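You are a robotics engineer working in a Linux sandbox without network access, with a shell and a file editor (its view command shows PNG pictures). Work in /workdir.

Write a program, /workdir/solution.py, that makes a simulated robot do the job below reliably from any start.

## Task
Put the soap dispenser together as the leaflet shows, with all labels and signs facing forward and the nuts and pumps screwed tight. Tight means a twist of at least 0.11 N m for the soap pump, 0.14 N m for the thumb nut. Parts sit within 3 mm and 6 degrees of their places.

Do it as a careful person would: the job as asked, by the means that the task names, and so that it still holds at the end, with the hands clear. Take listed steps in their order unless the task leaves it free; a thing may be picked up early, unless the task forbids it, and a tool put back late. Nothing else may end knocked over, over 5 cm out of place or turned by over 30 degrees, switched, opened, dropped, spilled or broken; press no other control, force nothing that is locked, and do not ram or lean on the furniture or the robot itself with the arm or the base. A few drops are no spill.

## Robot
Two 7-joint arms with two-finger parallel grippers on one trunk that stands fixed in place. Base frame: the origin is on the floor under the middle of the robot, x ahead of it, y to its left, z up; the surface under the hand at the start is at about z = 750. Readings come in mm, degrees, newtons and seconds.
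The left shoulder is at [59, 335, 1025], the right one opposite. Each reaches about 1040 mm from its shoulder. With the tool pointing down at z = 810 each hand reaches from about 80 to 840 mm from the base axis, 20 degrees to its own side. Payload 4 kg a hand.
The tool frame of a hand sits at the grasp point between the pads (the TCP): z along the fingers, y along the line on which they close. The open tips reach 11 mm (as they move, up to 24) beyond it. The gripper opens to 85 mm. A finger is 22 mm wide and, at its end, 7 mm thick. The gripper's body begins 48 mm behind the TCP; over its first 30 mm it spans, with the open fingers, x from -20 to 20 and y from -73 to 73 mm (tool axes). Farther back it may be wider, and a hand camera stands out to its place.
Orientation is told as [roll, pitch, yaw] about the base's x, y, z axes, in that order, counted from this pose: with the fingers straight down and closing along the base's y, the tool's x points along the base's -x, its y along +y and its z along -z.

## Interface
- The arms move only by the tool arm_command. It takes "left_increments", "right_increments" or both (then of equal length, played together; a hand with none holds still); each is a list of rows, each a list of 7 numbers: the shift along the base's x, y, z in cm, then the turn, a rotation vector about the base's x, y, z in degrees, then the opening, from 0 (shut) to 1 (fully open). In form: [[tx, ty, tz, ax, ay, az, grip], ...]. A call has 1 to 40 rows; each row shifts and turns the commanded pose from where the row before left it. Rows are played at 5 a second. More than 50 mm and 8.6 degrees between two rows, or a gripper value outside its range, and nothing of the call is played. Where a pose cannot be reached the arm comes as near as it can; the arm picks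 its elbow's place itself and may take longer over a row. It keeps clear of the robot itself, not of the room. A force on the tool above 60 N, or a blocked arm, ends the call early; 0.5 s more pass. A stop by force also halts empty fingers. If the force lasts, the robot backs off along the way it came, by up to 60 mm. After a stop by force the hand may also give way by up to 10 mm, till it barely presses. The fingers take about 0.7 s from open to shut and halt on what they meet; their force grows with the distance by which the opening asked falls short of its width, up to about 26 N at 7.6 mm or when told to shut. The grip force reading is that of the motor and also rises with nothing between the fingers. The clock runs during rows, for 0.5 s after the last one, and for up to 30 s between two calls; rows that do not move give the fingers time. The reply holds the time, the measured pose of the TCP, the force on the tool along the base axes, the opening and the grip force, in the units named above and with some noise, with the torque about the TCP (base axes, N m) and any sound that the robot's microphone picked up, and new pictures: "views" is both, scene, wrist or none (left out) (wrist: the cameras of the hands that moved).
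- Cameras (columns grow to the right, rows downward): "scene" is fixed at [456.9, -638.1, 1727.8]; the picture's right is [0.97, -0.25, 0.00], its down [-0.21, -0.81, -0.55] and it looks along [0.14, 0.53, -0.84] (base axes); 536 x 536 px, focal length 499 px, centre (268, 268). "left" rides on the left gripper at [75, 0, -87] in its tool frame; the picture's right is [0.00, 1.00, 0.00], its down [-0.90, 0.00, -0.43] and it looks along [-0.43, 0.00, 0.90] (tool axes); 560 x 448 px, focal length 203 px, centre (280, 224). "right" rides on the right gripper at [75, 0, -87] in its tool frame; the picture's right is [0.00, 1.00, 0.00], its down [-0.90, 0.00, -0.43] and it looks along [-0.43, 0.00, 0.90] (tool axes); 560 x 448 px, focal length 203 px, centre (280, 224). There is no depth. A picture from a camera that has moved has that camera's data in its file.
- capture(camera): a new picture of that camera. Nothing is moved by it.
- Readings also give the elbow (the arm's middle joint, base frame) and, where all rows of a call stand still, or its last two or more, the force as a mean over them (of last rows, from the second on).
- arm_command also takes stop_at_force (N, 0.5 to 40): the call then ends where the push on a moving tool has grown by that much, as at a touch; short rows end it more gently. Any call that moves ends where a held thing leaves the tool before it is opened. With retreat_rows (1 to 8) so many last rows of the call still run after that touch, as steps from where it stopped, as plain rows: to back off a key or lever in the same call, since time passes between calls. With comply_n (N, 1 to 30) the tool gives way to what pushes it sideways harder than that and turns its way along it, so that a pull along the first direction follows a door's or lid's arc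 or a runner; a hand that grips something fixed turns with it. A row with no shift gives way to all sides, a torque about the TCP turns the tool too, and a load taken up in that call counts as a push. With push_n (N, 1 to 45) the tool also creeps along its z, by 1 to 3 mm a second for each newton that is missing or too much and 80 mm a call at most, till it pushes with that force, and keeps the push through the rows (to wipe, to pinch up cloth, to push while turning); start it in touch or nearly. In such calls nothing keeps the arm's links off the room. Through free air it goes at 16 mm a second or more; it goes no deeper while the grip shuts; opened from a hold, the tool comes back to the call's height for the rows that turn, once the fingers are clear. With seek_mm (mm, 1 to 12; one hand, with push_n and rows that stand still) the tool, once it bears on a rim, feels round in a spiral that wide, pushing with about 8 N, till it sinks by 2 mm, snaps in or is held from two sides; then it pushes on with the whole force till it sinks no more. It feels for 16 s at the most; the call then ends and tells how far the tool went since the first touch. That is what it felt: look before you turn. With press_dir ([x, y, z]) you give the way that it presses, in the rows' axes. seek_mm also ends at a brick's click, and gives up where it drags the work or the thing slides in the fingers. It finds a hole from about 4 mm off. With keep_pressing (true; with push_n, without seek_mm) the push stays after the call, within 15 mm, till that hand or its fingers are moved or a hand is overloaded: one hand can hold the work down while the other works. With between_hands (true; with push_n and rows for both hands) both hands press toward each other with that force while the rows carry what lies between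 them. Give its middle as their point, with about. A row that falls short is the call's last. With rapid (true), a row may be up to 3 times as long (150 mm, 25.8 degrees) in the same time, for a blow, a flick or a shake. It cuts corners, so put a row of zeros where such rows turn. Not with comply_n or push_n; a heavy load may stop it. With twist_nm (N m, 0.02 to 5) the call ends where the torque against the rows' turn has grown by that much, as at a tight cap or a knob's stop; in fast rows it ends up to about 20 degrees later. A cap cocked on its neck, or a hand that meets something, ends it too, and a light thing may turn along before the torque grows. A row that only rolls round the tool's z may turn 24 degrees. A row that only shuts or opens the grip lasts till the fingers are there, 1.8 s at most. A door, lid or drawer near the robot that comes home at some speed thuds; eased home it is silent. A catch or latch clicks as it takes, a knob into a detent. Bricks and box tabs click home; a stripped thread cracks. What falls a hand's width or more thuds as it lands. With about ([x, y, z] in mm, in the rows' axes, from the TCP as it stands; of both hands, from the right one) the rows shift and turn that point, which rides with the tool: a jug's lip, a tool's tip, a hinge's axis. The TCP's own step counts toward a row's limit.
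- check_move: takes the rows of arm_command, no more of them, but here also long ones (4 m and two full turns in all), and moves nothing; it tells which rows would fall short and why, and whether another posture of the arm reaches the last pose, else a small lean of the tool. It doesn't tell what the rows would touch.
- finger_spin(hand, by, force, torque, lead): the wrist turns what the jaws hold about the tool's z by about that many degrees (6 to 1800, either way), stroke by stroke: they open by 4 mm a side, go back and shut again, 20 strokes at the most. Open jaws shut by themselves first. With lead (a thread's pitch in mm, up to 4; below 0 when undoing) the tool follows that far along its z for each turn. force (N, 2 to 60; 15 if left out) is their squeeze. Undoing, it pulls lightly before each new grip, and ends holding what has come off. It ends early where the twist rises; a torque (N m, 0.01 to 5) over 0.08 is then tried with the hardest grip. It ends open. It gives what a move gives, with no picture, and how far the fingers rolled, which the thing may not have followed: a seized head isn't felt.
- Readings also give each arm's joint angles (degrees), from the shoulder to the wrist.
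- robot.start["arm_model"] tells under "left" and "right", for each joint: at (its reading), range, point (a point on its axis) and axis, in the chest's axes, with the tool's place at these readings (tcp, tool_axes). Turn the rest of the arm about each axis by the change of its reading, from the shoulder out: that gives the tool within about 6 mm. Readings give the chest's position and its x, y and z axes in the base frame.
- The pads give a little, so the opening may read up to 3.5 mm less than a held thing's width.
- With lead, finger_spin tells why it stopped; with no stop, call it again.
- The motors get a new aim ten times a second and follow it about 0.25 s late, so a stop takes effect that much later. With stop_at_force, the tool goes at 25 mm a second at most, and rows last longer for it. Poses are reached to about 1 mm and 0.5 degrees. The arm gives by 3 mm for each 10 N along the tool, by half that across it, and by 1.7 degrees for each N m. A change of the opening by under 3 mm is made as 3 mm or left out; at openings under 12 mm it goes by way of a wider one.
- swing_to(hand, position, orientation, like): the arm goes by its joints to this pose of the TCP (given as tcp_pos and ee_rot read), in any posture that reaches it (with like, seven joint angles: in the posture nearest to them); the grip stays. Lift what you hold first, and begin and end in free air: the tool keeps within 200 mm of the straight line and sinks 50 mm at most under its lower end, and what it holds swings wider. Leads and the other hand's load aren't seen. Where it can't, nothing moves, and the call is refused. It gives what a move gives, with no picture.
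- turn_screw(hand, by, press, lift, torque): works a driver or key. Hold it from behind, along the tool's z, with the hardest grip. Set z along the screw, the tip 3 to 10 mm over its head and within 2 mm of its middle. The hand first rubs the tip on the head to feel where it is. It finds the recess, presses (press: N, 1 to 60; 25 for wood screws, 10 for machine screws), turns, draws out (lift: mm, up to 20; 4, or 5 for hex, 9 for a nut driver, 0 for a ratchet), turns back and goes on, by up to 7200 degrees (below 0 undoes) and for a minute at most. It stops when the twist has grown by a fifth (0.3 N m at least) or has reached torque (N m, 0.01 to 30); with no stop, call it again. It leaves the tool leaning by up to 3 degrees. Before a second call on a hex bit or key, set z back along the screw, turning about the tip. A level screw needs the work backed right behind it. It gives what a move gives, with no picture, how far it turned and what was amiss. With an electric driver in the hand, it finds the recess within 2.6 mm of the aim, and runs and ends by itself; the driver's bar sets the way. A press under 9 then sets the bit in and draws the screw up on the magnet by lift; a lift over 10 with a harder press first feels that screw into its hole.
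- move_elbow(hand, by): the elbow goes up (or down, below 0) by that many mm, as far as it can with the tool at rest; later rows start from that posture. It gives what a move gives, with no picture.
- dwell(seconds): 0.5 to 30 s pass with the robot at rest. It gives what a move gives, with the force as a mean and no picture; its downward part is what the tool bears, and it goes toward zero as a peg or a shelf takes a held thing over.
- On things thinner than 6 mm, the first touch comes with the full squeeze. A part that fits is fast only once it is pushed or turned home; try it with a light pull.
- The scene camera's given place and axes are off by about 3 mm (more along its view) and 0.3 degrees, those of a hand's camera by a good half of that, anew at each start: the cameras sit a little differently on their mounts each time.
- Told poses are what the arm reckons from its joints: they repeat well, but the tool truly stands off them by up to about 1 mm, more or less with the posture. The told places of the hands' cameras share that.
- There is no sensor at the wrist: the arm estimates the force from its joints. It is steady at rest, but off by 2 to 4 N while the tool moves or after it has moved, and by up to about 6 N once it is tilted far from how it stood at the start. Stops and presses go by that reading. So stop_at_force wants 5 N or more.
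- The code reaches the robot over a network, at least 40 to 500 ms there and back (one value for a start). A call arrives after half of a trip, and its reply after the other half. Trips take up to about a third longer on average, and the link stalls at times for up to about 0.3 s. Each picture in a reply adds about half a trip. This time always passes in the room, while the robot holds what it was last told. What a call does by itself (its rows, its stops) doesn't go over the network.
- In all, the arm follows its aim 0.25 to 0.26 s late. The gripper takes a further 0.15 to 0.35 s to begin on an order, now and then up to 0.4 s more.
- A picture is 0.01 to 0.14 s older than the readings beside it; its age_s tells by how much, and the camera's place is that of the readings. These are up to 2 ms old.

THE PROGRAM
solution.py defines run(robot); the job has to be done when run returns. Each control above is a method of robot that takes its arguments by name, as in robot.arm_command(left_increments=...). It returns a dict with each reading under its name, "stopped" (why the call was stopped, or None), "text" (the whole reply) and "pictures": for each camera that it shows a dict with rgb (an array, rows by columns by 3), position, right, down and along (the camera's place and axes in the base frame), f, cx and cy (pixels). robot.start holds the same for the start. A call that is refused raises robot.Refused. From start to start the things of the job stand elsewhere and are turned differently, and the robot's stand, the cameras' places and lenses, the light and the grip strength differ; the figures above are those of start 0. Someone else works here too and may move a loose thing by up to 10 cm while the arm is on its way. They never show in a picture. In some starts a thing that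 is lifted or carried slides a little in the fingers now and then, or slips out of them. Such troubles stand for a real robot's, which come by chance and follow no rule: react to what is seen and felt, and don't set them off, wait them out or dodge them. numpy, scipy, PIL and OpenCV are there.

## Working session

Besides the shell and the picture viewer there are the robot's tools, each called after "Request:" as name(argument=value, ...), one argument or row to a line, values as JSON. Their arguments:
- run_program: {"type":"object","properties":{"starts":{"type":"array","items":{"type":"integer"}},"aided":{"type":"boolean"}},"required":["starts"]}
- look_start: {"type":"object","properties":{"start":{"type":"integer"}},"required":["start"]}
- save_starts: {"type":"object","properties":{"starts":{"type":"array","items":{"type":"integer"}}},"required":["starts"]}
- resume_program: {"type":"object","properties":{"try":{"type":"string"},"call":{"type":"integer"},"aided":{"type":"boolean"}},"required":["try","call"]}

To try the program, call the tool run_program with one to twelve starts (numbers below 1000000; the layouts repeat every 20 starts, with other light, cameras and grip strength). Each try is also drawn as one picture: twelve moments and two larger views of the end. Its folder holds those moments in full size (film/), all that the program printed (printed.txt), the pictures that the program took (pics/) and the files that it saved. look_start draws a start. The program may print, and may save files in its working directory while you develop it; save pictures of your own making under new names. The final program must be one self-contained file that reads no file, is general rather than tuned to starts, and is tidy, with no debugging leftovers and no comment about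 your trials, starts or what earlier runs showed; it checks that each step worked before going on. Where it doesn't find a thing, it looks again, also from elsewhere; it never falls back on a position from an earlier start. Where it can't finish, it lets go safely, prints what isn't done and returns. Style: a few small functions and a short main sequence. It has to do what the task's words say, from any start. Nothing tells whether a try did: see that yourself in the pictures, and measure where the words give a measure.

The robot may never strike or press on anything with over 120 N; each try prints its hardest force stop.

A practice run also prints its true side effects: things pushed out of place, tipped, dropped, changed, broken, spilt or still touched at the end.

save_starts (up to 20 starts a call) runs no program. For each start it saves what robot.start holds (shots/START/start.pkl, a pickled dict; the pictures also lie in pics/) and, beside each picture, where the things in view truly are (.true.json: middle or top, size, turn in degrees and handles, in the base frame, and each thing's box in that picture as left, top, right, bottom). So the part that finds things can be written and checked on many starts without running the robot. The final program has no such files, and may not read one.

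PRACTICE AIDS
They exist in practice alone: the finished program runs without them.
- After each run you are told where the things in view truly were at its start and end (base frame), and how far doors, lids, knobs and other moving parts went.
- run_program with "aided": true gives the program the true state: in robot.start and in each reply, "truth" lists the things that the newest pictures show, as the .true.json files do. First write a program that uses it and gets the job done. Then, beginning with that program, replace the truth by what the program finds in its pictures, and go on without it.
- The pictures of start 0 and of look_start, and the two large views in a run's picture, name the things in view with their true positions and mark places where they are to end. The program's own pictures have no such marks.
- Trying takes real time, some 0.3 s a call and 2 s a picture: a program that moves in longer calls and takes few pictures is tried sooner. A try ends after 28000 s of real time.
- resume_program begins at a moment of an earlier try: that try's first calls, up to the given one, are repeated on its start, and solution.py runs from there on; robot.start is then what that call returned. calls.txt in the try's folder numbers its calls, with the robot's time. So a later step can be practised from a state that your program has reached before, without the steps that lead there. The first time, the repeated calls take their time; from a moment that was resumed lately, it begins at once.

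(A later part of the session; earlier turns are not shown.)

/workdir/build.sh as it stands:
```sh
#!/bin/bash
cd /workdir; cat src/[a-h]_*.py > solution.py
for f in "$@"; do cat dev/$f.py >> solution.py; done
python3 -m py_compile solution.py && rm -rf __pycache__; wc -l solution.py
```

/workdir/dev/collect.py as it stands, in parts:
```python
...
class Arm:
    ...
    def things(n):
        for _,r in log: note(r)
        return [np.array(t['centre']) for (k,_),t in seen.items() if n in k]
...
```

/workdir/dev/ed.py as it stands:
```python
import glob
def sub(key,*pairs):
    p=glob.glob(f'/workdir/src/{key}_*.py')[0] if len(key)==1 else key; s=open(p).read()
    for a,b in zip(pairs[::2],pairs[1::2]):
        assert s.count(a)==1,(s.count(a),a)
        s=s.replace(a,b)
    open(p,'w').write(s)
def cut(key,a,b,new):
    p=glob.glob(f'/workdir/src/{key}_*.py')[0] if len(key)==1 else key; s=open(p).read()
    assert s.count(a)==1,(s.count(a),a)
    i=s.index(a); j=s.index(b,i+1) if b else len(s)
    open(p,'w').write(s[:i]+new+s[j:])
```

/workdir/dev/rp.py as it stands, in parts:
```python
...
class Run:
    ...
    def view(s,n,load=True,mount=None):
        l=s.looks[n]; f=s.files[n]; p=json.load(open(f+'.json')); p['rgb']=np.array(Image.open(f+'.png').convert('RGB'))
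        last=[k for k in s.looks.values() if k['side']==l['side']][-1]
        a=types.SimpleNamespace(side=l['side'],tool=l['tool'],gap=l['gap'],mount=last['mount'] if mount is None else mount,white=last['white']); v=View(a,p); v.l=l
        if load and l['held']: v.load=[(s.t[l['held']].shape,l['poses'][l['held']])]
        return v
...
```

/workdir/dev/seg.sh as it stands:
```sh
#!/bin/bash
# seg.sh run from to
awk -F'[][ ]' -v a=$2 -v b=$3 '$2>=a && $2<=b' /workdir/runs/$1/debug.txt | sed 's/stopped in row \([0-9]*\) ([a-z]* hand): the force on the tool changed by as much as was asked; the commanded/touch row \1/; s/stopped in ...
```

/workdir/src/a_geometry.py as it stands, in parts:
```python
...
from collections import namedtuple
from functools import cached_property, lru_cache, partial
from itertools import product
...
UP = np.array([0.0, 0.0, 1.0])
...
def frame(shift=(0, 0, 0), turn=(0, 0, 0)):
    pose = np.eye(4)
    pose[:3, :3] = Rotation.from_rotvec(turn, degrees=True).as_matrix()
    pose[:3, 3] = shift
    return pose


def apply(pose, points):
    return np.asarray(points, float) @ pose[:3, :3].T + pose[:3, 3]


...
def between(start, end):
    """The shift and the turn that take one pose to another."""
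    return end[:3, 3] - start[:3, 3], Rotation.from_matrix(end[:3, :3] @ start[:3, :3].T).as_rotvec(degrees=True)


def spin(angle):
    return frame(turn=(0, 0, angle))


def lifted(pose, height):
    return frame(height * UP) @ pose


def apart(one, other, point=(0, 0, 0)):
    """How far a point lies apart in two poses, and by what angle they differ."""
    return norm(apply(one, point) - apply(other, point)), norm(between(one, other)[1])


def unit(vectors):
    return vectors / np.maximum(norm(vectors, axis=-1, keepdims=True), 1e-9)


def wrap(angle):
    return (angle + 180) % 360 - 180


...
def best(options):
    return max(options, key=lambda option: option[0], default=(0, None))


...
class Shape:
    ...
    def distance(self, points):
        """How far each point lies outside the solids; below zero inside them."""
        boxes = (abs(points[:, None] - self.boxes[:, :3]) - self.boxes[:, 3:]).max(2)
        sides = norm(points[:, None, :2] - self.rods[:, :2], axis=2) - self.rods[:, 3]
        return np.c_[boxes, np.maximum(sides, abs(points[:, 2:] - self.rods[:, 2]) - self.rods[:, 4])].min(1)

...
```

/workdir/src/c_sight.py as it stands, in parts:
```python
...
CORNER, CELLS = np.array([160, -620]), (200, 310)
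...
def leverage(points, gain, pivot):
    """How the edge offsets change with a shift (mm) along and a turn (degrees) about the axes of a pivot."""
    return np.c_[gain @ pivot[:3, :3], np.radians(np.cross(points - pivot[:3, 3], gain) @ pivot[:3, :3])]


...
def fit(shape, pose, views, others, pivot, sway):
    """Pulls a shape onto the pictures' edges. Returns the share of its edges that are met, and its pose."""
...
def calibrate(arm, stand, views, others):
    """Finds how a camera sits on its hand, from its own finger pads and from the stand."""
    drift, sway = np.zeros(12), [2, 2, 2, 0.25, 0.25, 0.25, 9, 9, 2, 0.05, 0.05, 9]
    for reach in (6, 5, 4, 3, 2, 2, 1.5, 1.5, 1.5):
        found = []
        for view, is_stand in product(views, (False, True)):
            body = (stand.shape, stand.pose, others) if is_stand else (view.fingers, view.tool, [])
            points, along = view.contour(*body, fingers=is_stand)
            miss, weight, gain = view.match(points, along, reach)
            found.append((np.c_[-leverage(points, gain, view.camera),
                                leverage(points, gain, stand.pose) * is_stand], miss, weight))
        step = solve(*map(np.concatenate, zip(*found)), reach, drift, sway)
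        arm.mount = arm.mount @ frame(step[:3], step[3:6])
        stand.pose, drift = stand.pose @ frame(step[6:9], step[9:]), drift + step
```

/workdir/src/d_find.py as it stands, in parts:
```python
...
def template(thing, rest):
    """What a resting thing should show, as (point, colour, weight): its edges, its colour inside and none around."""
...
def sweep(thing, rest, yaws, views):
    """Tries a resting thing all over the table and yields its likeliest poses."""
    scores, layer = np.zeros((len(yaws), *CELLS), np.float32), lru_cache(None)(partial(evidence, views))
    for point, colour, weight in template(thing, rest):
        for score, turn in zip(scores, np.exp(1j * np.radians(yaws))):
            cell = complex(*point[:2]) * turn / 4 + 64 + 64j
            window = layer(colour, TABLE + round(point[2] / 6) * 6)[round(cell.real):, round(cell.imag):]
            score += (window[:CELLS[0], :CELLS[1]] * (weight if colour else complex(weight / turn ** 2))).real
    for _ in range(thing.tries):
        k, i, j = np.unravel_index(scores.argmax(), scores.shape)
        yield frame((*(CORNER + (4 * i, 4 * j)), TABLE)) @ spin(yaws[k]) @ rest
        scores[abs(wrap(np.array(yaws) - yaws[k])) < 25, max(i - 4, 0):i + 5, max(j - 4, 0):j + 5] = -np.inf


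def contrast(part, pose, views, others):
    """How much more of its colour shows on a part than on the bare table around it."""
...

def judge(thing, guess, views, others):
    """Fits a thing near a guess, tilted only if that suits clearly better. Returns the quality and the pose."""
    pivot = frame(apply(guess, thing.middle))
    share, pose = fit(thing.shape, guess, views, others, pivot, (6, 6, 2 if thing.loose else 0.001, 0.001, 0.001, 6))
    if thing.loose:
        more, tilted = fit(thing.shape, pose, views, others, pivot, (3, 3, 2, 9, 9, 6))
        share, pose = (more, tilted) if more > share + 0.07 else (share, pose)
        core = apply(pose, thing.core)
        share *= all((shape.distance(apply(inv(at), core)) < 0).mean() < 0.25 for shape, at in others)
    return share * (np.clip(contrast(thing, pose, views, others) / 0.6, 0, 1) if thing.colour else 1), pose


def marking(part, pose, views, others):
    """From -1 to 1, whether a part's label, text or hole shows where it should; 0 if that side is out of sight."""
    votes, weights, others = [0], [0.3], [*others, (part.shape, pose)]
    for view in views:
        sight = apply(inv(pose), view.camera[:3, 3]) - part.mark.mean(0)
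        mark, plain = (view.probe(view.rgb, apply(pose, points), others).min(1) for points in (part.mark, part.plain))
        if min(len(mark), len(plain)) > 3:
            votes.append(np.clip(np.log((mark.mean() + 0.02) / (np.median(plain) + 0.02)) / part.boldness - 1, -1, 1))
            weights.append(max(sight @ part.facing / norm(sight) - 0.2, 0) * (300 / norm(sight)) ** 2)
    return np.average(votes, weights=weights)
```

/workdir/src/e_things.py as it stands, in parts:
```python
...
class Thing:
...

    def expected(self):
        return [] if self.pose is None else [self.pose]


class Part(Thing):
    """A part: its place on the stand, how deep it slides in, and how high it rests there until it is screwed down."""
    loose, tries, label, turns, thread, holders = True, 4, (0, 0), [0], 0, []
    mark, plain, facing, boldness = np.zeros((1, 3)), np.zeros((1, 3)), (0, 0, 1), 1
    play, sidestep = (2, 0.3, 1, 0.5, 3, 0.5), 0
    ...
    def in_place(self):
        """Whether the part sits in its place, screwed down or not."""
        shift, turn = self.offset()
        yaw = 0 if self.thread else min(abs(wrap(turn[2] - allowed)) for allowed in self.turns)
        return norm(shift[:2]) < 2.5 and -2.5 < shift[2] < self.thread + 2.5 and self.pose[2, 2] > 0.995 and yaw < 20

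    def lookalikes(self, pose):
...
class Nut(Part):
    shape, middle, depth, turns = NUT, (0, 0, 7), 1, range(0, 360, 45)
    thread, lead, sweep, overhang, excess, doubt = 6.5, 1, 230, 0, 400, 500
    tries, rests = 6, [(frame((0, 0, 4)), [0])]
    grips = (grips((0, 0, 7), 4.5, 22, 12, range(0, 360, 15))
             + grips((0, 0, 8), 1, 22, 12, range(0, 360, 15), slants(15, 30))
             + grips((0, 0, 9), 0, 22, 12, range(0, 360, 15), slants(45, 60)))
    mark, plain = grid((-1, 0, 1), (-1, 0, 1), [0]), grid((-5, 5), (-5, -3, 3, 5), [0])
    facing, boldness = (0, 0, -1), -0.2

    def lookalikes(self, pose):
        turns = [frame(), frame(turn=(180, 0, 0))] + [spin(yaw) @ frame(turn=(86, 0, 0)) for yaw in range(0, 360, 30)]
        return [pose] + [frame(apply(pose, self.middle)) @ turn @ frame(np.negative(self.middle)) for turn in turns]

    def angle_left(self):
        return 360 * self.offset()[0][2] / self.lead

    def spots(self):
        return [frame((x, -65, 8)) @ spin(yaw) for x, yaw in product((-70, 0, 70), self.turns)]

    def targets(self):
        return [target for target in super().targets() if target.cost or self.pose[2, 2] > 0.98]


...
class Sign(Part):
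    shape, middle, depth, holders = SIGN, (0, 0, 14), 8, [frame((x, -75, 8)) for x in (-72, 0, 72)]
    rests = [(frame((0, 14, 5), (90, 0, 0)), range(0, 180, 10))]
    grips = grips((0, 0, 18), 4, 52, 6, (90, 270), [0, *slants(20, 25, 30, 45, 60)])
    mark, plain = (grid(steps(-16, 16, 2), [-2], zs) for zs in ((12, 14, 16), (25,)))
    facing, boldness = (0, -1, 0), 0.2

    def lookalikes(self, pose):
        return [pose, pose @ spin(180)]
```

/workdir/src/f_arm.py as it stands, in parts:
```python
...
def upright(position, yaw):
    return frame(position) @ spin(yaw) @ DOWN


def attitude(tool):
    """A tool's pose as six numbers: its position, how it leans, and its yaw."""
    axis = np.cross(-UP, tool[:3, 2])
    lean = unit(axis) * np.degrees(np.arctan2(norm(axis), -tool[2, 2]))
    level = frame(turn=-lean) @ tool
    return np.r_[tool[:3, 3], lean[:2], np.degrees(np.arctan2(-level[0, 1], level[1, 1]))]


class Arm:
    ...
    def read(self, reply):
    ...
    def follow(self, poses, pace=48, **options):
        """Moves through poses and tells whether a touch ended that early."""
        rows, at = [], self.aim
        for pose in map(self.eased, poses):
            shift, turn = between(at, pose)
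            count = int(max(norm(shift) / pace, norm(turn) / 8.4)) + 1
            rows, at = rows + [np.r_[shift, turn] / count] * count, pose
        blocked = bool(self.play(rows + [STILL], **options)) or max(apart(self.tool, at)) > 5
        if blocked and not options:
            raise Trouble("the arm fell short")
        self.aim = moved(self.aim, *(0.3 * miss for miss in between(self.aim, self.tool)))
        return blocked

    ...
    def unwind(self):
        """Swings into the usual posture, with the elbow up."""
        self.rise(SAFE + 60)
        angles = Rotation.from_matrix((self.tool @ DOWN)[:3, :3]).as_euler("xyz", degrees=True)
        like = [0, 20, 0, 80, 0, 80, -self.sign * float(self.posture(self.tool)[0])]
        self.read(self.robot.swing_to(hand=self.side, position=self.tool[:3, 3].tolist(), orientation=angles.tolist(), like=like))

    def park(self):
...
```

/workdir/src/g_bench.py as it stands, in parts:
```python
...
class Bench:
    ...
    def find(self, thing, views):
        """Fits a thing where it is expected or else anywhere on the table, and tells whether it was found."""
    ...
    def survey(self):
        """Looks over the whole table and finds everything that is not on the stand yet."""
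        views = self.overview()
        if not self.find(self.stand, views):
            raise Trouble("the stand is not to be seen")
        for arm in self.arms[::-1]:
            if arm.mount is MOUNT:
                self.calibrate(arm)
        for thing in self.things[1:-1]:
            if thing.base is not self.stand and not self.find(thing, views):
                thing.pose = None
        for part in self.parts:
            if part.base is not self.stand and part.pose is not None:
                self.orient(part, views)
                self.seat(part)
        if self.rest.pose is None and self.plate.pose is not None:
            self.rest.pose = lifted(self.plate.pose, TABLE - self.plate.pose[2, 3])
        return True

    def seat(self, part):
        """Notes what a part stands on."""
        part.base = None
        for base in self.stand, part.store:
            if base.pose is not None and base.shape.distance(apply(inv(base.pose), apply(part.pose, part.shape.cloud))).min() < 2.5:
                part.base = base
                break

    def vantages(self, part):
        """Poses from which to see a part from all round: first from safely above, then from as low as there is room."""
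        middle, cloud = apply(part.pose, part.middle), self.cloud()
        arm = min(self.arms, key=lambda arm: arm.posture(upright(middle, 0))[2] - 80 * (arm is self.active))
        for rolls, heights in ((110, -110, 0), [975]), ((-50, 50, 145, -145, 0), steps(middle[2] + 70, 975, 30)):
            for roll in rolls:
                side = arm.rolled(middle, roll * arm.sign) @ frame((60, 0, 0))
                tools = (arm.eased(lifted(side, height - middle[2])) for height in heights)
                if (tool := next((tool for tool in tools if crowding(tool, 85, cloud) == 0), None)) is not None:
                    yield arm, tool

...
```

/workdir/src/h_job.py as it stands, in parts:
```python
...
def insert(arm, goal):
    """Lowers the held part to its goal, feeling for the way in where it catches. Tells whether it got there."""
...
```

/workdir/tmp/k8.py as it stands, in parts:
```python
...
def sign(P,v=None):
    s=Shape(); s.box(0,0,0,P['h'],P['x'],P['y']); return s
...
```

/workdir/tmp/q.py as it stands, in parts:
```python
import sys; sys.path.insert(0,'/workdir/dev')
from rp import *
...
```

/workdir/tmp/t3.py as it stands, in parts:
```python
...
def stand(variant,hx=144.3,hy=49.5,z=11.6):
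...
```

View /workdir/start0/pics/000_scene.png

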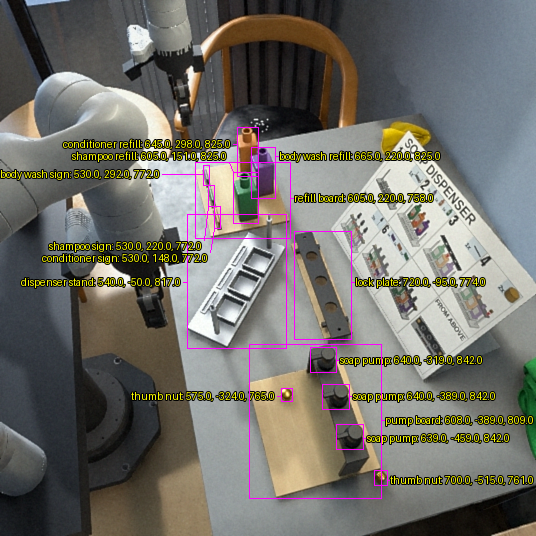

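```bash
cd /workdir && cp -r src tmp/src_v1 && cat > tmp/e1.py <<'EOF'
import sys; sys.path.insert(0,'/workdir/dev')
from ed import *
sub('a','''def apart(one''','''def tipping(start, end):
    """The smallest turn that takes one direction to another."""
    axis = np.cross(start, end)
    return unit(axis) * np.degrees(np.arctan2(norm(axis), start @ end))


def levelled(pose, pivot):
    """The pose tipped about one of its points until one of its axes is upright."""
    axis, pivot = pose[:3, abs(pose[2, :3]).argmax()], apply(pose, pivot)
    return frame(pivot, tipping(axis * np.sign(axis[2]), UP)) @ frame(-pivot) @ pose


def apart(one''')
sub('f','''    axis = np.cross(-UP, tool[:3, 2])
    lean = unit(axis) * np.degrees(np.arctan2(norm(axis), -tool[2, 2]))
''','''    lean = tipping(-UP, tool[:3, 2])
''',
'''max(apart(self.tool, at)) > 5
''','''max(apart(self.tool, at)) > (5 if options else 15)
''',
'''        self.read(self.robot.swing_to(hand=self.side, position=self.tool[:3, 3].tolist(), orientation=angles.tolist(), like=like))
''','''        with suppress(self.robot.Refused):
            self.read(self.robot.swing_to(hand=self.side, position=self.tool[:3, 3].tolist(), orientation=angles.tolist(), like=like))
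''')
sub('a','from functools import','from contextlib import suppress\nfrom functools import')
sub('c','''    drift, sway = np.zeros(12), [''','''    pose, drift, sway = stand.pose, np.zeros(12), [''',
'(stand.shape, stand.pose, others) if','(stand.shape, pose, others) if',
'''np.c_[-leverage(points, gain, view.camera),
                                leverage(points, gain, stand.pose) * is_stand], miss, weight))''','''np.c_[-leverage(points, gain, view.camera), leverage(points, gain, pose) * is_stand], miss, weight))''',
'stand.pose, drift = stand.pose @ frame','pose, drift = pose @ frame')
cut('d','def judge(','def marking(','''def judge(thing, guess, views, others):
    """Fits a thing near a guess in each of its stances. Returns the quality and the pose of the best."""
    options = []
    for start, sway, favour in thing.stances(guess):
        share, pose = fit(thing.shape, start, views, others, frame(apply(start, thing.middle)), sway)
        options.append((share + favour, (share, pose)))
    share, pose = best(options)[1]
    if thing.loose:
        core = apply(pose, thing.core)
        share *= all((shape.distance(apply(inv(at), core)) < 0).mean() < 0.25 for shape, at in others)
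    return share * (np.clip(contrast(thing, pose, views, others) / 0.6, 0, 1) if thing.colour else 1), pose


''')
sub('d','norm(sight) - 0.2, 0)','norm(sight) - 0.3, 0)',
'''    """Tries a resting thing all over the table and yields its likeliest poses."""
''','''    """Tries a resting thing all over the table, or around where it was, and yields its likeliest poses."""
''',
'''    for point, colour, weight in template(thing, rest):
''','''    if thing.pose is not None:
        scores[:, norm(CORNER + 4 * np.indices(CELLS).transpose(1, 2, 0) - thing.pose[:2, 3], axis=2) > 170] = -np.inf
    for point, colour, weight in template(thing, rest):
''')
sub('e','''        return [] if self.pose is None else [self.pose]

''','''        return [] if self.pose is None else [self.pose]

    def stances(self, guess):
        """The ways to fit the thing near a guess: the first pose, how far it may sway, and how much it is favoured."""
        return [(guess, (6, 6, 0.001, 0.001, 0.001, 6), 0)]

''',
'''    def expected(self):
        holders = [self.store.pose @ holder for holder in self.holders if self.store.pose is not None]
        own = [self.stand.pose @ lifted(self.place, z) for z in {0, self.thread} if self.origin is not None]
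        return super().expected() or holders + own
''','''    def seats(self):
        """The holders on its store and, once it has been handled, its place on the stand."""
        holders = [self.store.pose @ holder for holder in self.holders if self.store.pose is not None]
        return holders + [self.stand.pose @ self.place] * (self.origin is not None)

    def expected(self):
        return super().expected() or [lifted(seat, z) for seat in self.seats() for z in {0, self.thread}]

    def stances(self, guess):
        stances = [(guess, (5, 5, 2, 9, 9, 6), 0), (levelled(guess, self.middle), (6, 6, 2, 0.001, 0.001, 6), 0.07)]
        for seat in self.seats():
            shift, turn = between(frame(), levelled(inv(seat) @ guess, self.middle))
            if norm(shift) < self.thread + 8 and guess[2, 2] > 0.9:
                height, yaw = (shift[2], turn[2]) if self.thread else (0, round(turn[2] / 90) * 90)
                play = (1, 6) if self.thread else (0.1, 0.2)
                stances.append((lifted(seat, height) @ spin(yaw), (0.15, 0.15, play[0], 0.01, 0.01, play[1]), 0.13))
        return stances
''',
'''        yaw = 0 if self.thread else min(abs(wrap(turn[2] - allowed)) for allowed in self.turns)
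        return norm(shift[:2]) < 2.5 and -2.5 < shift[2] < self.thread + 2.5 and self.pose[2, 2] > 0.995 and yaw < 20
''','''        if self.thread:
            return norm(shift[:2]) < 5 and -5 < shift[2] < self.thread + 4 and self.pose[2, 2] > 0.97
        return norm(shift) < 3 and self.pose[2, 2] > 0.995 and min(abs(wrap(turn[2] - yaw)) for yaw in self.turns) < 20
''',
'230, 0, 400, 500','230, 0, 400, 900',
'''for zs in ((12, 14, 16), (25,)))
    facing, boldness = (0, -1, 0), 0.2''','''for zs in ((17, 18, 19), (12, 13, 23, 24)))
    facing, boldness = (0, -1, 0), 0.36''')
sub('g','''        for thing in self.things[1:-1]:
            if thing.base is not self.stand and not self.find(thing, views):
                thing.pose = None
''','''        self.find(self.stand, views)
        for thing in self.things[1:-1]:
            if thing.base is not self.stand and not self.find(thing, views):
                thing.pose = None
''')
cut('g','''        part.base = None
        for base in self.stand, part.store:''','    def vantages','''        points = apply(part.pose, part.shape.cloud)
        touched = (base for base in (self.stand, part.store)
                   if base.pose is not None and base.shape.distance(apply(inv(base.pose), points)).min() < 2.5)
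        part.base = self.stand if part.in_place() else next(touched, None)

''')
EOF
python3 tmp/e1.py && ./build.sh debug && dev/seg.sh 021_start2 20 75 | cut -c1-170
```

```text
1217 solution.py
[20 48s]  look r 406.8,-10.3,975.8 lean -0,-0 yaw -130 roll -1/-0
[22 53s]  look r 405.8,-10.2,974.8 lean 0,-0 yaw -10 roll 106/120
[26 65s]  look l 405.1,-10.9,974.1 lean 0,0 yaw -111 roll 98/120
[28 70s]  look l 405.0,-11.2,975.0 lean 0,-0 yaw 129 roll -9/0
[30 75s]  look l 404.3,-11.3,973.8 lean -0,0 yaw 9 roll -117/-120
[30 75s]   find refill board 6 v True q 0.65/0.65 n2 455.0,320.6,750.0 y-89.9 t0.0 ERR [-0.   0.6 -0. ] y0 T0 1.5s
[30 75s]   find pump board 6 v True q 0.72/0.72 n2 474.4,-319.9,750.0 y-91.9 t0.0 ERR [ 0.4  0.1 -0. ] y0 T0 1.4s
[30 75s]   find leaflet 6 v True q 0.77/0.77 n2 768.9,-10.1,750.0 y-73.9 t0.0 ERR [-0.1  1.9  0. ] y0 T0 2.1s
[30 75s]   find shampoo refill 6 v True q 0.87/0.87 n8 484.2,214.6,758.2 y6.4 t0.0 ERR [0.2 0.6 0.7] y-91 T0 2.4s
[30 75s]   find conditioner refill 6 v True q 0.88/0.88 n8 494.6,398.8,758.2 y85.6 t0.2 ERR [-0.3  0.6  0.7] y-179 T0 2.5s
[30 75s]   find body wash refill 6 v True q 0.41/0.83 n8 564.9,277.6,774.3 y88.0 t90.0 ERR [0.4 0.2 0.3] y106 T90 2.4s
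[30 75s]   find lock plate 6 v True q 0.82/0.83 n8 549.1,-4.1,769.4 y84.3 t3.1 ERR [ 0.3 -0.1 -0.7] y-180 T0 2.9s
[30 75s]   find left thumb nut 6 v True q 0.91/0.91 n6 304.8,-388.2,750.0 y0.1 t0.0 ERR [-0.2 -0.2 -0. ] y42 T0 0.6s
[30 75s]   find right thumb nut 6 v True q 0.00/0.71 n6 565.3,-266.9,756.7 y-0.4 t0.0 ERR [260.3 121.1   6.7] y42 T0 0.5s
[30 75s]   find shampoo pump 6 v True q 0.70/0.70 n3 516.3,-251.2,867.8 y-91.9 t0.0 ERR [-0.2  0.1 -0.2] y0 T0 0.3s
[30 75s]   find conditioner pump 6 v True q 0.00/0.61 n3 514.1,-320.7,867.9 y-91.8 t0.0 ERR [ 0.6  0.6 -0.1] y0 T0 0.3s
[30 75s]   find body wash pump 6 v True q 0.00/0.63 n3 511.5,-391.7,867.3 y-91.8 t0.0 ERR [-0.  -0.4 -0.7] y0 T0 0.3s
[30 75s]   find shampoo sign 6 v True q 0.00/0.70 n3 379.9,320.3,757.5 y-90.4 t0.0 ERR [-0.1  0.3 -0.5] y-0 T0 0.3s
[30 75s]   find conditioner sign 6 v True q 0.00/0.71 n3 380.4,248.1,759.2 y-89.4 t0.0 ERR [0.4 0.1 1.2] y1 T0 0.3s
[30 75s]   find body wash sign 6 v True q 0.73/0.73 n3 379.7,392.5,757.4 y-90.3 t0.0 ERR [-0.3  0.5 -0.6] y-0 T0 0.3s
[30 75s]   orient shampoo refill False 88/-4 87/2 87/-4 87/0 484.2,214.6,758.3 y96.4 t0.0 ERR [0.2 0.6 0.8] y-1 T0
[30 75s]   orient conditioner refill False 88/-1 88/0 88/0 88/-4 494.6,398.8,758.2 y-94.4 t0.2 ERR [-0.3  0.6  0.7] y1 T0
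[30 75s]   orient body wash refill False 83/0 83/0 83/-4 83/-3 565.0,277.6,774.1 y88.0 t90.0 ERR [0.5 0.2 0.1] y106 T90
[30 75s]   orient left thumb nut True 92/0 92/0 88/-7 67/-3 63/-2 63/0 80/0 79/0 80/0 79/0 65/0 61/-0 66/-4 72/-4 74/-3 304.6,-388.3,749.6 y0.2 t0.0 ERR [-0.4 -0.3 -0.4] 
[30 75s]   orient right thumb nut True 86/0 86/0 85/-7 68/-2 70/0 66/0 49/0 68/0 62/0 66/0 68/0 61/0 54/0 60/0 60/-1 565.3,-266.8,757.4 y-0.6 t0.0 ERR [260.3 121.2   7.4]
[30 75s]   orient shampoo pump True 70/0 69/0 56/0 56/0 56/0 59/0 54/0 52/0 53/0 53/0 52/0 52/0 56/0 57/0 58/0 58/0 57/0 60/0 516.3,-251.2,867.8 y-91.9 t0.0 ERR [-0.2  0.
[30 75s]   orient conditioner pump True 61/0 56/0 54/0 52/0 54/0 56/0 54/0 51/0 49/0 51/0 51/0 49/0 52/0 56/0 53/0 53/0 54/0 55/0 514.0,-320.6,867.8 y-91.5 t0.0 ERR [ 0.5
[30 75s]   orient body wash pump True 63/0 53/0 54/0 50/0 47/0 51/0 52/0 50/0 51/0 50/0 49/0 52/0 52/0 52/0 51/0 49/0 50/0 52/0 511.4,-391.7,867.2 y-91.8 t0.0 ERR [-0.1 -
[30 75s]   orient shampoo sign False 70/0 70/-2 379.8,320.3,757.4 y-90.4 t0.0 ERR [-0.2  0.3 -0.6] y-0 T0
[30 75s]   orient conditioner sign False 72/0 70/3 380.5,248.1,759.1 y90.6 t0.0 ERR [0.5 0.1 1.1] y-179 T0
[30 75s]   orient body wash sign False 74/0 74/-3 379.7,392.6,757.2 y-90.3 t0.0 ERR [-0.3  0.6 -0.8] y-0 T0
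[30 75s] ===== done survey True
[30 75s] ===== shampoo refill
[32 113s]  look l 490.2,272.9,974.8 lean 0,-0 yaw -97 roll 75/99
[34 120s]  look l 439.2,170.9,974.6 lean -0,-0 yaw 43 roll -111/-106
[34 120s]   find refill board 2 v True q 0.80/0.80 n1 454.8,320.5,750.0 y-89.9 t0.0 ERR [-0.2  0.5  0. ] y0 T0 0.1s
[34 120s]   find shampoo refill 2 v True q 0.85/0.85 n1 484.0,214.3,758.1 y96.0 t0.0 ERR [0.  0.3 0.6] y-1 T0 0.1s
[34 120s]   orient shampoo refill False 85/0 84/-5 84/-3 84/-1 484.0,214.3,758.1 y96.0 t0.0 ERR [0.  0.3 0.6] y-1 T0
[36 126s]  look l 537.2,187.7,974.2 lean -0,-0 yaw 153 roll -18/-3
[36 126s]   find refill board 3 v True q 0.79/0.79 n1 454.7,320.6,750.0 y-89.9 t0.0 ERR [-0.3  0.6  0. ] y0 T0 0.1s
[36 126s]   find shampoo refill 3 v True q 0.81/0.81 n1 484.1,214.4,758.0 y96.0 t0.0 ERR [0.1 0.4 0.5] y-1 T0 0.1s
[36 126s]   orient shampoo refill True 81/4 81/-5 82/-3 82/-1 484.1,214.4,758.0 y96.0 t0.0 ERR [0.1 0.4 0.5] y-1 T0
[36 126s] IN_PLACE shampoo refill False [-166.1   11.7   -3.9] [   0.1   -0.1 -161.6] 
[36 126s] PLAN shampoo refill left grip [  0.   -0.  133.2   0.    0.  150. ] to stand -70.0,16.0,12.0 y0.0 t0.0 rolls 91 -88 0.4s
[39 132s]  look l 483.6,214.1,971.3 lean 0,0 yaw -114 roll 65/89
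[39 132s]   find shampoo refill 1 v True q 0.84/0.84 n1 484.1,214.4,757.8 y96.5 t0.0 ERR [0.1 0.4 0.3] y-0 T0 0.0s
[42 138s]  look l 484.4,214.2,930.1 lean 0,0 yaw -114 roll 63/91
[42 138s]   find shampoo refill 2 v True q 0.84/0.84 n1 484.3,214.4,758.0 y96.7 t0.0 ERR [0.3 0.4 0.5] y-0 T0 0.1s
[45 144s]  picked shampoo refill l 484.4,214.5,919.1 lean 0,-0 yaw -113 roll 63/91 gap 24.0
[48 152s]  look l 437.1,54.0,1083.6 lean 0,0 yaw 48 roll -96/-90 held ERR [-0.   0.7 -0. ] y0 T0
[48 152s]   find stand 1 v True q 0.78/0.78 n1 406.8,-10.5,749.7 y-102.8 t0.1 ERR [-0.3  0.5  0.2] y0 T0 0.1s
[51 162s]  look l 438.2,54.2,928.6 lean 0,0 yaw 47 roll -96/-89 held ERR [-0.2 -0.  -0. ] y-0 T0
[51 162s]   find stand 2 v True q 0.78/0.78 n1 406.2,-10.3,749.7 y-102.5 t0.1 ERR [-0.9  0.6  0.2] y0 T0 0.1s
[51 162s] OFFSET [-2.6  2.4  0. ]
[51 162s]  insert goal 434.8,56.3,894.9 aim err [ 0.   0.4 -0.1] [ 0.2 -0.  -0.1]
[52 167s]    > l touch row 20  [435.2, 55.7, 895.4] F [-0.6, -1.2, 1.1] [0.1, -0.24, 0.08] gap 24.0
[52 167s]  inserted True [ 0.4 -0.6  0.5] [-0.2 -0.4  0. ]
[52 167s]  let go l 435.2,55.7,895.4 lean -0,-0 yaw 48 roll -96/-87 -70.9,14.6,12.5 y0.0 t0.5
[57 179s]  look l 461.8,109.1,975.0 lean -0,-0 yaw -116 roll 73/100
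[61 191s]  look l 381.1,30.9,975.1 lean 0,0 yaw 24 roll -78/-106
[61 191s]   find stand 2 v True q 0.77/0.77 n1 405.9,-10.6,749.7 y-102.4 t0.1 ERR [-1.2  0.3  0.2] y1 T0 0.1s
[61 191s]   find shampoo refill 2 v True q 0.83/0.83 n1 437.3,54.5,762.2 y-101.6 t0.5 ERR [ 0.8 -0.3  0.6] y0 T0 0.1s
[61 191s]   orient shampoo refill True 82/4 83/0 83/0 82/-4 437.4,54.5,762.1 y-100.9 t0.5 ERR [ 0.8 -0.3  0.6] y1 T0
[61 191s] IN_PLACE shampoo refill True [-0.4  0.8  0.4] [ 0.5 -0.1  1.6] 
[61 191s] ===== done shampoo refill True
[61 191s] ===== conditioner refill
[65 205s]  look l 476.6,455.9,975.4 lean 0,-0 yaw -73 roll 75/99
[67 212s]  look l 471.2,343.9,976.2 lean 0,0 yaw 67 roll -110/-106
[67 212s]   find refill board 2 v True q 0.79/0.79 n1 455.2,320.8,750.0 y-89.9 t0.0 ERR [0.2 0.8 0. ] y0 T0 0.1s
[67 212s]   find conditioner refill 2 v True q 0.87/0.87 n1 494.8,398.8,758.2 y-95.0 t0.2 ERR [-0.1  0.6  0.7] y0 T0 0.1s
[67 212s]   orient conditioner refill False 87/0 87/-5 87/0 87/-4 494.8,398.8,758.2 y-95.0 t0.2 ERR [-0.1  0.6  0.7] y0 T0
[69 217s]  look l 553.6,396.0,975.5 lean -0,0 yaw 177 roll -17/-4
[69 217s]   find refill board 3 v True q 0.79/0.79 n1 455.2,320.8,750.0 y-89.8 t0.0 ERR [0.2 0.8 0. ] y0 T0 0.1s
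[69 217s]   find conditioner refill 3 v True q 0.87/0.87 n1 494.8,398.9,758.2 y-94.7 t0.2 ERR [-0.1  0.7  0.7] y0 T0 0.1s
[69 217s]   orient conditioner refill True 87/0 87/-4 87/-5 87/-4 494.8,398.9,758.2 y-94.7 t0.2 ERR [-0.1  0.7  0.7] y0 T0
[69 217s] IN_PLACE conditioner refill False [-419.1  -17.4   -3.9] [-0.2  0.1  7.8] 
[69 217s] PLAN conditioner refill left grip [   0.     0.   133.2   -0.     0.  -105. ] to stand 0.0,16.0,12.0 y0.0 t0.0 rolls -19 24 0.4s
[72 222s]  look l 494.7,398.6,972.0 lean 0,-0 yaw 160 roll -32/-20
[72 222s]   find conditioner refill 1 v True q 0.77/0.77 n1 494.8,398.7,758.1 y-93.2 t0.2 ERR [-0.1  0.5  0.6] y2 T0 0.0s
[75 228s]  look l 494.8,399.0,930.1 lean -0,-0 yaw 162 roll -33/-19
[75 228s]   find conditioner refill 2 v True q 0.74/0.74 n1 494.8,398.9,758.4 y-93.2 t0.2 ERR [-0.1  0.7  0.9] y2 T0 0.1s
```

```bash
cd /workdir && grep -n "thumb nut" runs/021_start10/debug.txt | head -30 | cut -c1-220; cat dev/exp2.py | head -80; ls tmp | head -100
```

```text
31:[31 87s]   find left thumb nut 6 v True q 0.71/0.71 n6 357.5,-282.7,753.1 y-0.2 t0.0 ERR [ 0.5 -1.7 -0.9] y173 T86 0.6s
32:[31 87s]   find right thumb nut 6 v True q 0.00/0.68 n6 509.8,-286.5,751.9 y0.4 t0.0 ERR [-0.2 -1.5 -3.1] y-179 T27 0.6s
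42:[31 87s]   orient left thumb nut False 71/0 71/0 65/-1 72/3 66/1 57/0 73/0 69/0 65/0 80/-1 73/-1 60/1 58/2 64/1 63/0 357.7,-287.8,759.2 y-176.3 t86.0 ERR [ 0.2  0.2 -1.3] y-3 T86
43:[31 87s]   orient right thumb nut False 68/0 69/0 64/-7 67/-3 63/-3 58/1 50/0 51/0 59/0 61/0 61/0 62/0 39/0 57/0 51/1 509.8,-286.7,751.4 y0.3 t0.0 ERR [-0.2 -1.7 -3.6] y-179 T27
212:[184 624s] ===== left thumb nut
215:[188 640s]   find left thumb nut 2 v True q 0.83/0.83 n1 357.6,-287.9,759.5 y-174.9 t86.0 ERR [ 0.  0. -1.] y-2 T86 0.1s
216:[188 640s]   orient left thumb nut True 83/2 72/0 64/-8 78/-1 62/-0 66/4 58/0 56/0 53/0 83/2 83/2 62/0 54/0 56/0 60/0 357.7,-287.9,759.6 y-174.6 t86.0 ERR [-0.   0.  -0.9] y-2 T86
217:[188 640s] IN_PLACE left thumb nut False [ 313.7  -43.2 -115.7] [ 68.5 -62.8 -67.1] 
221:[192 664s]   find left thumb nut 2 v True q 0.87/0.87 n1 357.9,-287.7,759.6 y-174.5 t86.0 ERR [ 0.2  0.2 -0.9] y-2 T86 0.1s
222:[192 664s]   orient left thumb nut False 86/2 73/0 66/-8 84/2 78/-0 62/1 53/1 53/0 55/0 87/2 88/1 62/-1 61/0 59/0 62/0 357.8,-287.8,759.7 y-175.7 t86.0 ERR [ 0.3  0.2 -0.8] y-3 T86
224:[194 670s]   find left thumb nut 3 v True q 0.86/0.86 n1 357.8,-287.8,759.8 y-175.0 t86.0 ERR [ 0.2  0.1 -0.7] y-2 T86 0.1s
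225:[194 670s]   orient left thumb nut True 86/2 76/0 67/-7 71/0 65/0 62/3 68/-2 60/0 59/0 86/2 89/1 59/1 61/-1 61/-2 62/-2 357.9,-287.8,759.7 y-173.6 t83.5 ERR [ 0.2  0.1 -0.5] y-1 T86
226:[194 670s] IN_PLACE left thumb nut False [ 313.5  -42.9 -115.6] [ 66.3 -60.9 -66.6] 
230:[198 690s]   find left thumb nut 2 v True q 0.85/0.85 n1 357.8,-287.8,760.0 y-173.6 t83.5 ERR [ 0.1  0.1 -0.2] y-1 T86 0.1s
231:[198 690s]   orient left thumb nut False 85/2 72/0 64/-8 82/0 61/-3 57/-1 69/2 52/0 57/0 82/2 83/2 58/-1 62/0 54/0 60/0 357.8,-287.8,760.0 y-173.7 t83.5 ERR [ 0.1  0.1 -0.2] y-1 T86
233:[200 696s]   find left thumb nut 3 v True q 0.84/0.84 n1 357.8,-287.7,759.9 y-173.7 t83.5 ERR [ 0.1  0.2 -0.3] y-1 T86 0.1s
234:[200 696s]   orient left thumb nut True 84/2 70/0 63/-9 81/-1 78/-1 57/1 69/3 59/0 57/0 83/2 77/2 64/-3 64/2 59/1 62/-3 357.7,-287.8,760.1 y-175.3 t86.0 ERR [ 0.1  0.2 -0.4] y-2 T86
235:[200 696s] IN_PLACE left thumb nut False [ 313.5  -43.1 -115.2] [ 68.2 -63.3 -67.7] 
239:[204 717s]   find left thumb nut 2 v True q 0.82/0.82 n1 358.0,-287.7,759.6 y-174.7 t86.0 ERR [ 0.4  0.2 -1. ] y-2 T86 0.1s
240:[204 717s]   orient left thumb nut True 82/2 74/0 67/-8 79/-0 50/0 60/-1 71/0 54/0 62/0 81/2 57/3 65/1 66/0 55/0 56/0 358.0,-287.7,759.5 y-174.6 t86.0 ERR [ 0.4  0.2 -1. ] y-2 T86
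241:[204 717s] IN_PLACE left thumb nut False [ 313.4  -42.8 -115.8] [ 68.5 -62.8 -67.1] 
245:[208 740s]   find left thumb nut 2 v True q 0.83/0.83 n1 357.6,-287.7,759.8 y-175.1 t86.0 ERR [-0.   0.3 -0.8] y-2 T86 0.1s
246:[208 740s]   orient left thumb nut False 83/2 73/0 67/-8 81/1 59/-2 58/3 72/1 55/0 50/0 83/2 79/1 58/1 58/0 58/0 63/0 357.5,-287.7,759.8 y-175.3 t86.0 ERR [-0.   0.3 -0.7] y-2 T86
248:[210 746s]   find left thumb nut 3 v True q 0.84/0.84 n1 357.6,-287.8,759.9 y-175.5 t86.0 ERR [ 0.   0.1 -0.6] y-2 T86 0.1s
249:[210 746s]   orient left thumb nut True 84/2 74/0 67/-9 81/-0 65/-1 58/3 71/-2 58/0 55/0 84/2 86/1 63/-3 64/-1 61/-3 60/-2 357.6,-287.8,759.9 y-175.6 t86.0 ERR [ 0.   0.1 -0.6] y-3 T86
250:[210 746s] IN_PLACE left thumb nut False [ 313.5  -43.2 -115.4] [ 68.1 -63.5 -67.9] 
254:[214 767s]   find left thumb nut 2 v True q 0.84/0.84 n1 357.6,-287.8,759.4 y-174.9 t86.0 ERR [ 0.   0.2 -1.1] y-2 T86 0.1s
255:[214 767s]   orient left thumb nut False 84/2 73/0 65/-8 79/-0 77/1 59/3 72/4 55/0 61/0 84/2 81/2 61/1 76/0 54/0 61/0 357.7,-287.8,759.3 y-174.5 t86.0 ERR [ 0.   0.2 -1.2] y-2 T86
257:[216 772s]   find left thumb nut 3 v True q 0.85/0.85 n1 357.7,-287.9,759.2 y-174.6 t86.0 ERR [ 0.   0.1 -1.3] y-2 T86 0.1s
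258:[216 772s]   orient left thumb nut True 85/2 76/0 69/-9 82/-1 80/-1 61/3 71/1 61/0 65/0 85/2 86/2 66/-2 64/0 59/-2 60/-2 357.7,-287.8,759.3 y-174.7 t86.0 ERR [ 0.   0.1 -1.2] y-2 T86

def run(robot):
    np.set_printoptions(precision=2, suppress=True)
    arm = Arm(robot, "right"); arm.opening = 34
    xy = np.array((412.9, -215.3))
    def to(z, r=None):
        if r is not None: roll(arm, arm.posture(arm.tool)[0] - r)
        arm.follow([upright((*xy, z), attitude(arm.aim)[5])], 8)
    def look():
        arm.play([STILL], views="wrist"); T = arm.reply["truth"]
        t = min((t for t in T if "nut" in t["name"]), key=lambda t: norm(t["centre"][:2] - xy)); s = [t for t in T if "stand" in t["name"]][0]
        if norm(t["centre"][:2] - xy) > 1.2: xy[:] = t["centre"][:2]
        return "%d/%d at %d,%d" % (t["yaw"], s["yaw"], *t["centre"][:2])
    print(look())
    def go(p):
        for _ in range(2):
            arm.play([np.r_[between(arm.aim, upright(p, attitude(arm.aim)[5]))] / 4] * 4 + [STILL])
    for gap, push, off in CASES:
        go((*xy, 922)); roll(arm, arm.posture(arm.tool)[0] - 100); arm.set_fingers(gap); out = []
        for k in range(2):
            go((*(xy + (0, off)), 916)); arm.play([STILL] * 5, push_n=push)
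            s = arm.play([np.r_[0, 0, 0, 0, 0, -10]] * 9 + [STILL], push_n=push); r = arm.reply
            arm.play([np.r_[0, 0, 5, 0, 0, 0]] * 4); arm.aim = arm.tool
            print(gap, push, off, r["right_finger_gap"], r["right_tcp_pos"], r["right_ft_force"], s and s[8:60], look())
DH.pkl
P0.pkl
a.png
b.png
c.png
c1.py
c2.py
c3.py
c4.py
debug.txt
e.py
e1.py
f1.py
f2.py
f3.py
k1.py
k10.py
k11.py
k12.py
k13.py
k2.py
k3.py
k4.py
k5.py
k6.py
k7.py
k8.py
k9.py
lay.py
m.py
mont.py
mounts.pkl
o1
o2
p1.py
p2.py
p3.py
q.py
r1.py
s0.png
scenes0.png
scenes12.png
scenes18.png
scenes6.png
signs.pkl
signs.py
signs2.py
signs3.py
src_v1
t1.py
t2.py
t3.py
t4.py
t5.py
tab.py
v1.py
v2.py
v3.py
```

```bash
cd /workdir && for f in p1 p2 p3; do echo "--- $f"; cat tmp/$f.py; done; ls -la tmp/*.pkl data | head -40
```

```text
--- p1
import sys; sys.path.insert(0,'dev'); sys.path.insert(0,'tmp')
from c1 import *
ims=[]
for i in (1,2,3,8):
    v=V(i); print(v.gap,v.cam)
    im=cv2.resize(v.rgb[215:345,150:410],None,fx=2.6,fy=2.6,interpolation=cv2.INTER_CUBIC); ims.append((255*(im/255.)**.6).astype(np.uint8))
mont(ims,2,'tmp/a.png')
--- p2
import sys; sys.path.insert(0,'dev'); sys.path.insert(0,'tmp')
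from c1 import *
ims=[]
def crop(v,X,mm=28,size=280):
    Xc=apply(inv(v.T),X); uv=v.px(Xc); r=mm*v.f/Xc[2]
    if Xc[2]<0 or not(10<uv[0]<550 and 10<uv[1]<440): return
    s=size/2/r; M=np.array([[s,0,size/2-uv[0]*s],[0,s,size/2-uv[1]*s]])
    im=cv2.warpAffine(v.rgb,M,(size,size),flags=cv2.INTER_CUBIC)[::-1,::-1].copy(); cv2.putText(im,'%d'%Xc[2],(3,14),0,.5,(255,0,0)); ims.append(im)
for i in (16,18,20,21,22,23,24):
    for X in ([575,-324,765],[700,-515,761]):
        v=V(i)
        if np.linalg.norm(v.T[:3,3]-X)<290: crop(v,X)
for run in ('008','009'):
    for k,(tag,r) in enumerate(pickle.load(open(f'runs/{run}_start0/log.pkl','rb'))):
        if 'right' in r['pictures'] and 'right_tcp_pos' in r:
            v=View(r,'right'); print(run,k,tag,v.gap,r['right_tcp_pos'])
            if v.gap<40: crop(v,apply(v.tool,[0,0,15]),35)
mont(ims[:20],5,'tmp/a.png')
--- p3
import sys,os,time; sys.path.insert(0,'dev')
from off import *
ns=globals(); source('abcdef',ns)
E=[]
for n in range(20,40):
    log=pickle.load(open(f'data/{n}.pkl','rb'))
    for tag,r in log[1:]:
        side=list(r['pictures'])[0]; a=Arm(types.SimpleNamespace(start=r),side); p=a.posture(a.tool)
        E.append([n,a.sign,a.roll,p[0],a.joints[5],p[1],p[2],a.joints[0],a.joints[1],a.joints[2]])
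E=np.array(E); d=wrap(E[:,2]-E[:,3]); print(np.percentile(d,[0,2,10,50,90,98,100]),np.percentile(E[:,4]-E[:,5],[0,2,50,98,100]))
for lo in range(-180,180,40):
  for sg in (1,-1):
    m=(E[:,3]>lo)&(E[:,3]<lo+40)&(E[:,1]==sg)
    if m.any(): print(lo,sg,m.sum(),np.percentile(d[m],[0,50,100]))
print(E[abs(d)>25]); print((E[:,8]<0).sum(),len(E))
-rw-r--r-- 1 agent agent      810 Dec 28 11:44 tmp/DH.pkl
-rw-r--r-- 1 agent agent     1190 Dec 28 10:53 tmp/P0.pkl
-rw-r--r-- 1 agent agent    13422 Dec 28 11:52 tmp/mounts.pkl
-rw-r--r-- 1 agent agent 34513955 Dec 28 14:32 tmp/signs.pkl

data:
total 8
drwxr-xr-x  2 agent agent 4096 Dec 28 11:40 .
drwxr-xr-x 10 agent agent 4096 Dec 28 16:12 ..
lrwxrwxrwx  1 agent agent   27 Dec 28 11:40 20.pkl -> ../runs/014_start20/log.pkl
lrwxrwxrwx  1 agent agent   27 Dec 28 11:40 21.pkl -> ../runs/015_start21/log.pkl
lrwxrwxrwx  1 agent agent   27 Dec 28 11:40 22.pkl -> ../runs/014_start22/log.pkl
lrwxrwxrwx  1 agent agent   27 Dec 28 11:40 23.pkl -> ../runs/015_start23/log.pkl
lrwxrwxrwx  1 agent agent   27 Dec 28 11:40 24.pkl -> ../runs/015_start24/log.pkl
lrwxrwxrwx  1 agent agent   27 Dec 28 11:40 25.pkl -> ../runs/015_start25/log.pkl
lrwxrwxrwx  1 agent agent   27 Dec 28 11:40 26.pkl -> ../runs/015_start26/log.pkl
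lrwxrwxrwx  1 agent agent   27 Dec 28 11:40 27.pkl -> ../runs/015_start27/log.pkl
lrwxrwxrwx  1 agent agent   27 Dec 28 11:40 28.pkl -> ../runs/015_start28/log.pkl
lrwxrwxrwx  1 agent agent   27 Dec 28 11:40 29.pkl -> ../runs/015_start29/log.pkl
lrwxrwxrwx  1 agent agent   27 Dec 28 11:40 30.pkl -> ../runs/015_start30/log.pkl
lrwxrwxrwx  1 agent agent   27 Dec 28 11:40 31.pkl -> ../runs/015_start31/log.pkl
lrwxrwxrwx  1 agent agent   27 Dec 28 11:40 32.pkl -> ../runs/015_start32/log.pkl
lrwxrwxrwx  1 agent agent   27 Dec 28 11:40 33.pkl -> ../runs/015_start33/log.pkl
lrwxrwxrwx  1 agent agent   27 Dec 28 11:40 34.pkl -> ../runs/016_start34/log.pkl
lrwxrwxrwx  1 agent agent   27 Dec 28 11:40 35.pkl -> ../runs/016_start35/log.pkl
lrwxrwxrwx  1 agent agent   27 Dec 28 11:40 36.pkl -> ../runs/016_start36/log.pkl
lrwxrwxrwx  1 agent agent   27 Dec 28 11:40 37.pkl -> ../runs/016_start37/log.pkl
lrwxrwxrwx  1 agent agent   27 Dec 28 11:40 38.pkl -> ../runs/016_start38/log.pkl
lrwxrwxrwx  1 agent agent   27 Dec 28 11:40 39.pkl -> ../runs/016_start39/log.pkl
```

```bash
cd /workdir && grep -n "body wash refill" runs/021_start2/debug.txt | head -3 | cut -c1-100; dev/seg.sh 021_start2 90 150 | cut -c1-200
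```

```text
27:[30 75s]   find body wash refill 6 v True q 0.41/0.83 n8 564.9,277.6,774.3 y88.0 t90.0 ERR [0.4 0
39:[30 75s]   orient body wash refill False 83/0 83/0 83/-4 83/-3 565.0,277.6,774.1 y88.0 t90.0 ERR 
121:[94 279s] ===== body wash refill
[92 272s]  look l 453.4,37.0,974.3 lean 0,0 yaw -123 roll 86/101
[94 279s]  look l 363.1,-30.7,974.3 lean -0,-0 yaw 18 roll -97/-105
[94 279s]   find stand 2 v True q 0.79/0.79 n1 405.9,-10.2,749.7 y-102.5 t0.1 ERR [-1.1  0.7  0.2] y0 T0 0.1s
[94 279s]   find conditioner refill 2 v True q 0.85/0.85 n1 420.9,-12.8,761.8 y-102.5 t0.4 ERR [0.1 0.9 0.3] y1 T0 0.1s
[94 279s]   orient conditioner refill True 85/4 85/0 85/0 85/-5 420.9,-12.8,761.8 y-102.5 t0.4 ERR [0.1 0.9 0.3] y1 T0
[94 279s] IN_PLACE conditioner refill True [-0.7 -0.9  0.1] [-0.3  0.2  0.1] 
[94 279s] ===== done conditioner refill True
[94 279s] ===== body wash refill
[96 288s]  look l 623.5,336.2,973.4 lean 0,0 yaw -84 roll 83/101
[98 296s]  look l 597.8,223.9,976.9 lean 0,-0 yaw 57 roll -102/-106
[98 296s]   find body wash refill 2 v True q 0.87/0.87 n1 565.1,277.9,773.7 y88.0 t90.0 ERR [ 0.5  0.6 -0.3] y106 T90 0.1s
[98 296s]   orient body wash refill False 87/0 87/3 87/-5 87/-2 565.1,277.9,773.7 y-60.3 t90.0 ERR [ 0.5  0.6 -0.3] y-42 T90
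[100 301s]  look l 690.6,261.9,975.2 lean -0,-0 yaw 167 roll -8/-3
[100 301s]   find body wash refill 3 v True q 0.89/0.89 n1 565.0,277.9,773.7 y-65.5 t90.0 ERR [ 0.4  0.5 -0.3] y-48 T90 0.1s
[100 301s]   orient body wash refill True 89/3 89/-5 89/-2 89/0 565.0,277.9,773.7 y-68.0 t90.0 ERR [ 0.4  0.5 -0.3] y-50 T90
[100 301s] IN_PLACE body wash refill False [-385.8   76.7   11.7] [-61.5 -74.  -61.5] 
[100 301s] PLAN body wash refill left grip [ 9.2  0.  84.5  0.  75.  -0. ] to refill board 0.0,55.0,8.0 y180.0 t0.0 rolls 7 -152 0.4s
[103 306s]  look l 649.1,275.0,971.2 lean 1,14 yaw 178 roll 2/6
[103 306s]   find body wash refill 1 v True q 0.86/0.86 n1 565.0,277.7,773.6 y-62.7 t90.0 ERR [ 0.5  0.4 -0.4] y-45 T90 0.0s
[106 315s]  look l 649.5,275.1,832.8 lean 0,15 yaw 178 roll 1/7
[106 315s]   find body wash refill 2 v True q 0.83/0.83 n1 564.9,277.7,773.4 y-57.0 t90.0 ERR [ 0.4  0.4 -0.6] y-39 T90 0.1s
[109 322s]  picked body wash refill l 649.7,274.7,810.3 lean 0,15 yaw 178 roll 1/7 gap 48.0
[112 328s]  look l 509.8,329.8,1034.6 lean -75,-1 yaw 90 roll -125/-136 held ERR [-0.2  0.  -0.5] y0 T0
[112 328s]   find refill board 1 v True q 0.00/0.62 n3 356.8,-379.8,750.0 y-0.1 t0.0 ERR [ -98.2 -699.8   -0. ] y90 T0 1.2s
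[114 344s]    > l  left hand out of reach, approached as far as the arm can: row 3 (row 3: the arm would meet the robot's body; short by 12.0 mm and 7.0 degrees) [391.1, -144.4, 1033.9] F [-
[114 344s] TROUBLE the arm fell short @ follow<travel<look_from<home_in<put<advance<persist
[115 345s] REFUSED swing_to it found no way there; nothing moved
[115 345s] REFUSED swing_to it found no way there; nothing moved
[115 345s] REFUSED swing_to it found no way there; nothing moved
[115 345s] REFUSED swing_to it found no way there; nothing moved
[115 345s] REFUSED swing_to it found no way there; nothing moved
[115 345s] REFUSED swing_to it found no way there; nothing moved
[115 345s] REFUSED swing_to it found no way there; nothing moved
[115 345s] ===== done body wash refill False
[115 345s] ===== parking
[115 345s] REFUSED swing_to it found no way there; nothing moved
[115 345s] REFUSED swing_to it found no way there; nothing moved
[115 345s] REFUSED swing_to it found no way there; nothing moved
[115 345s] ===== done parking False
[115 345s] END cpu 41
```

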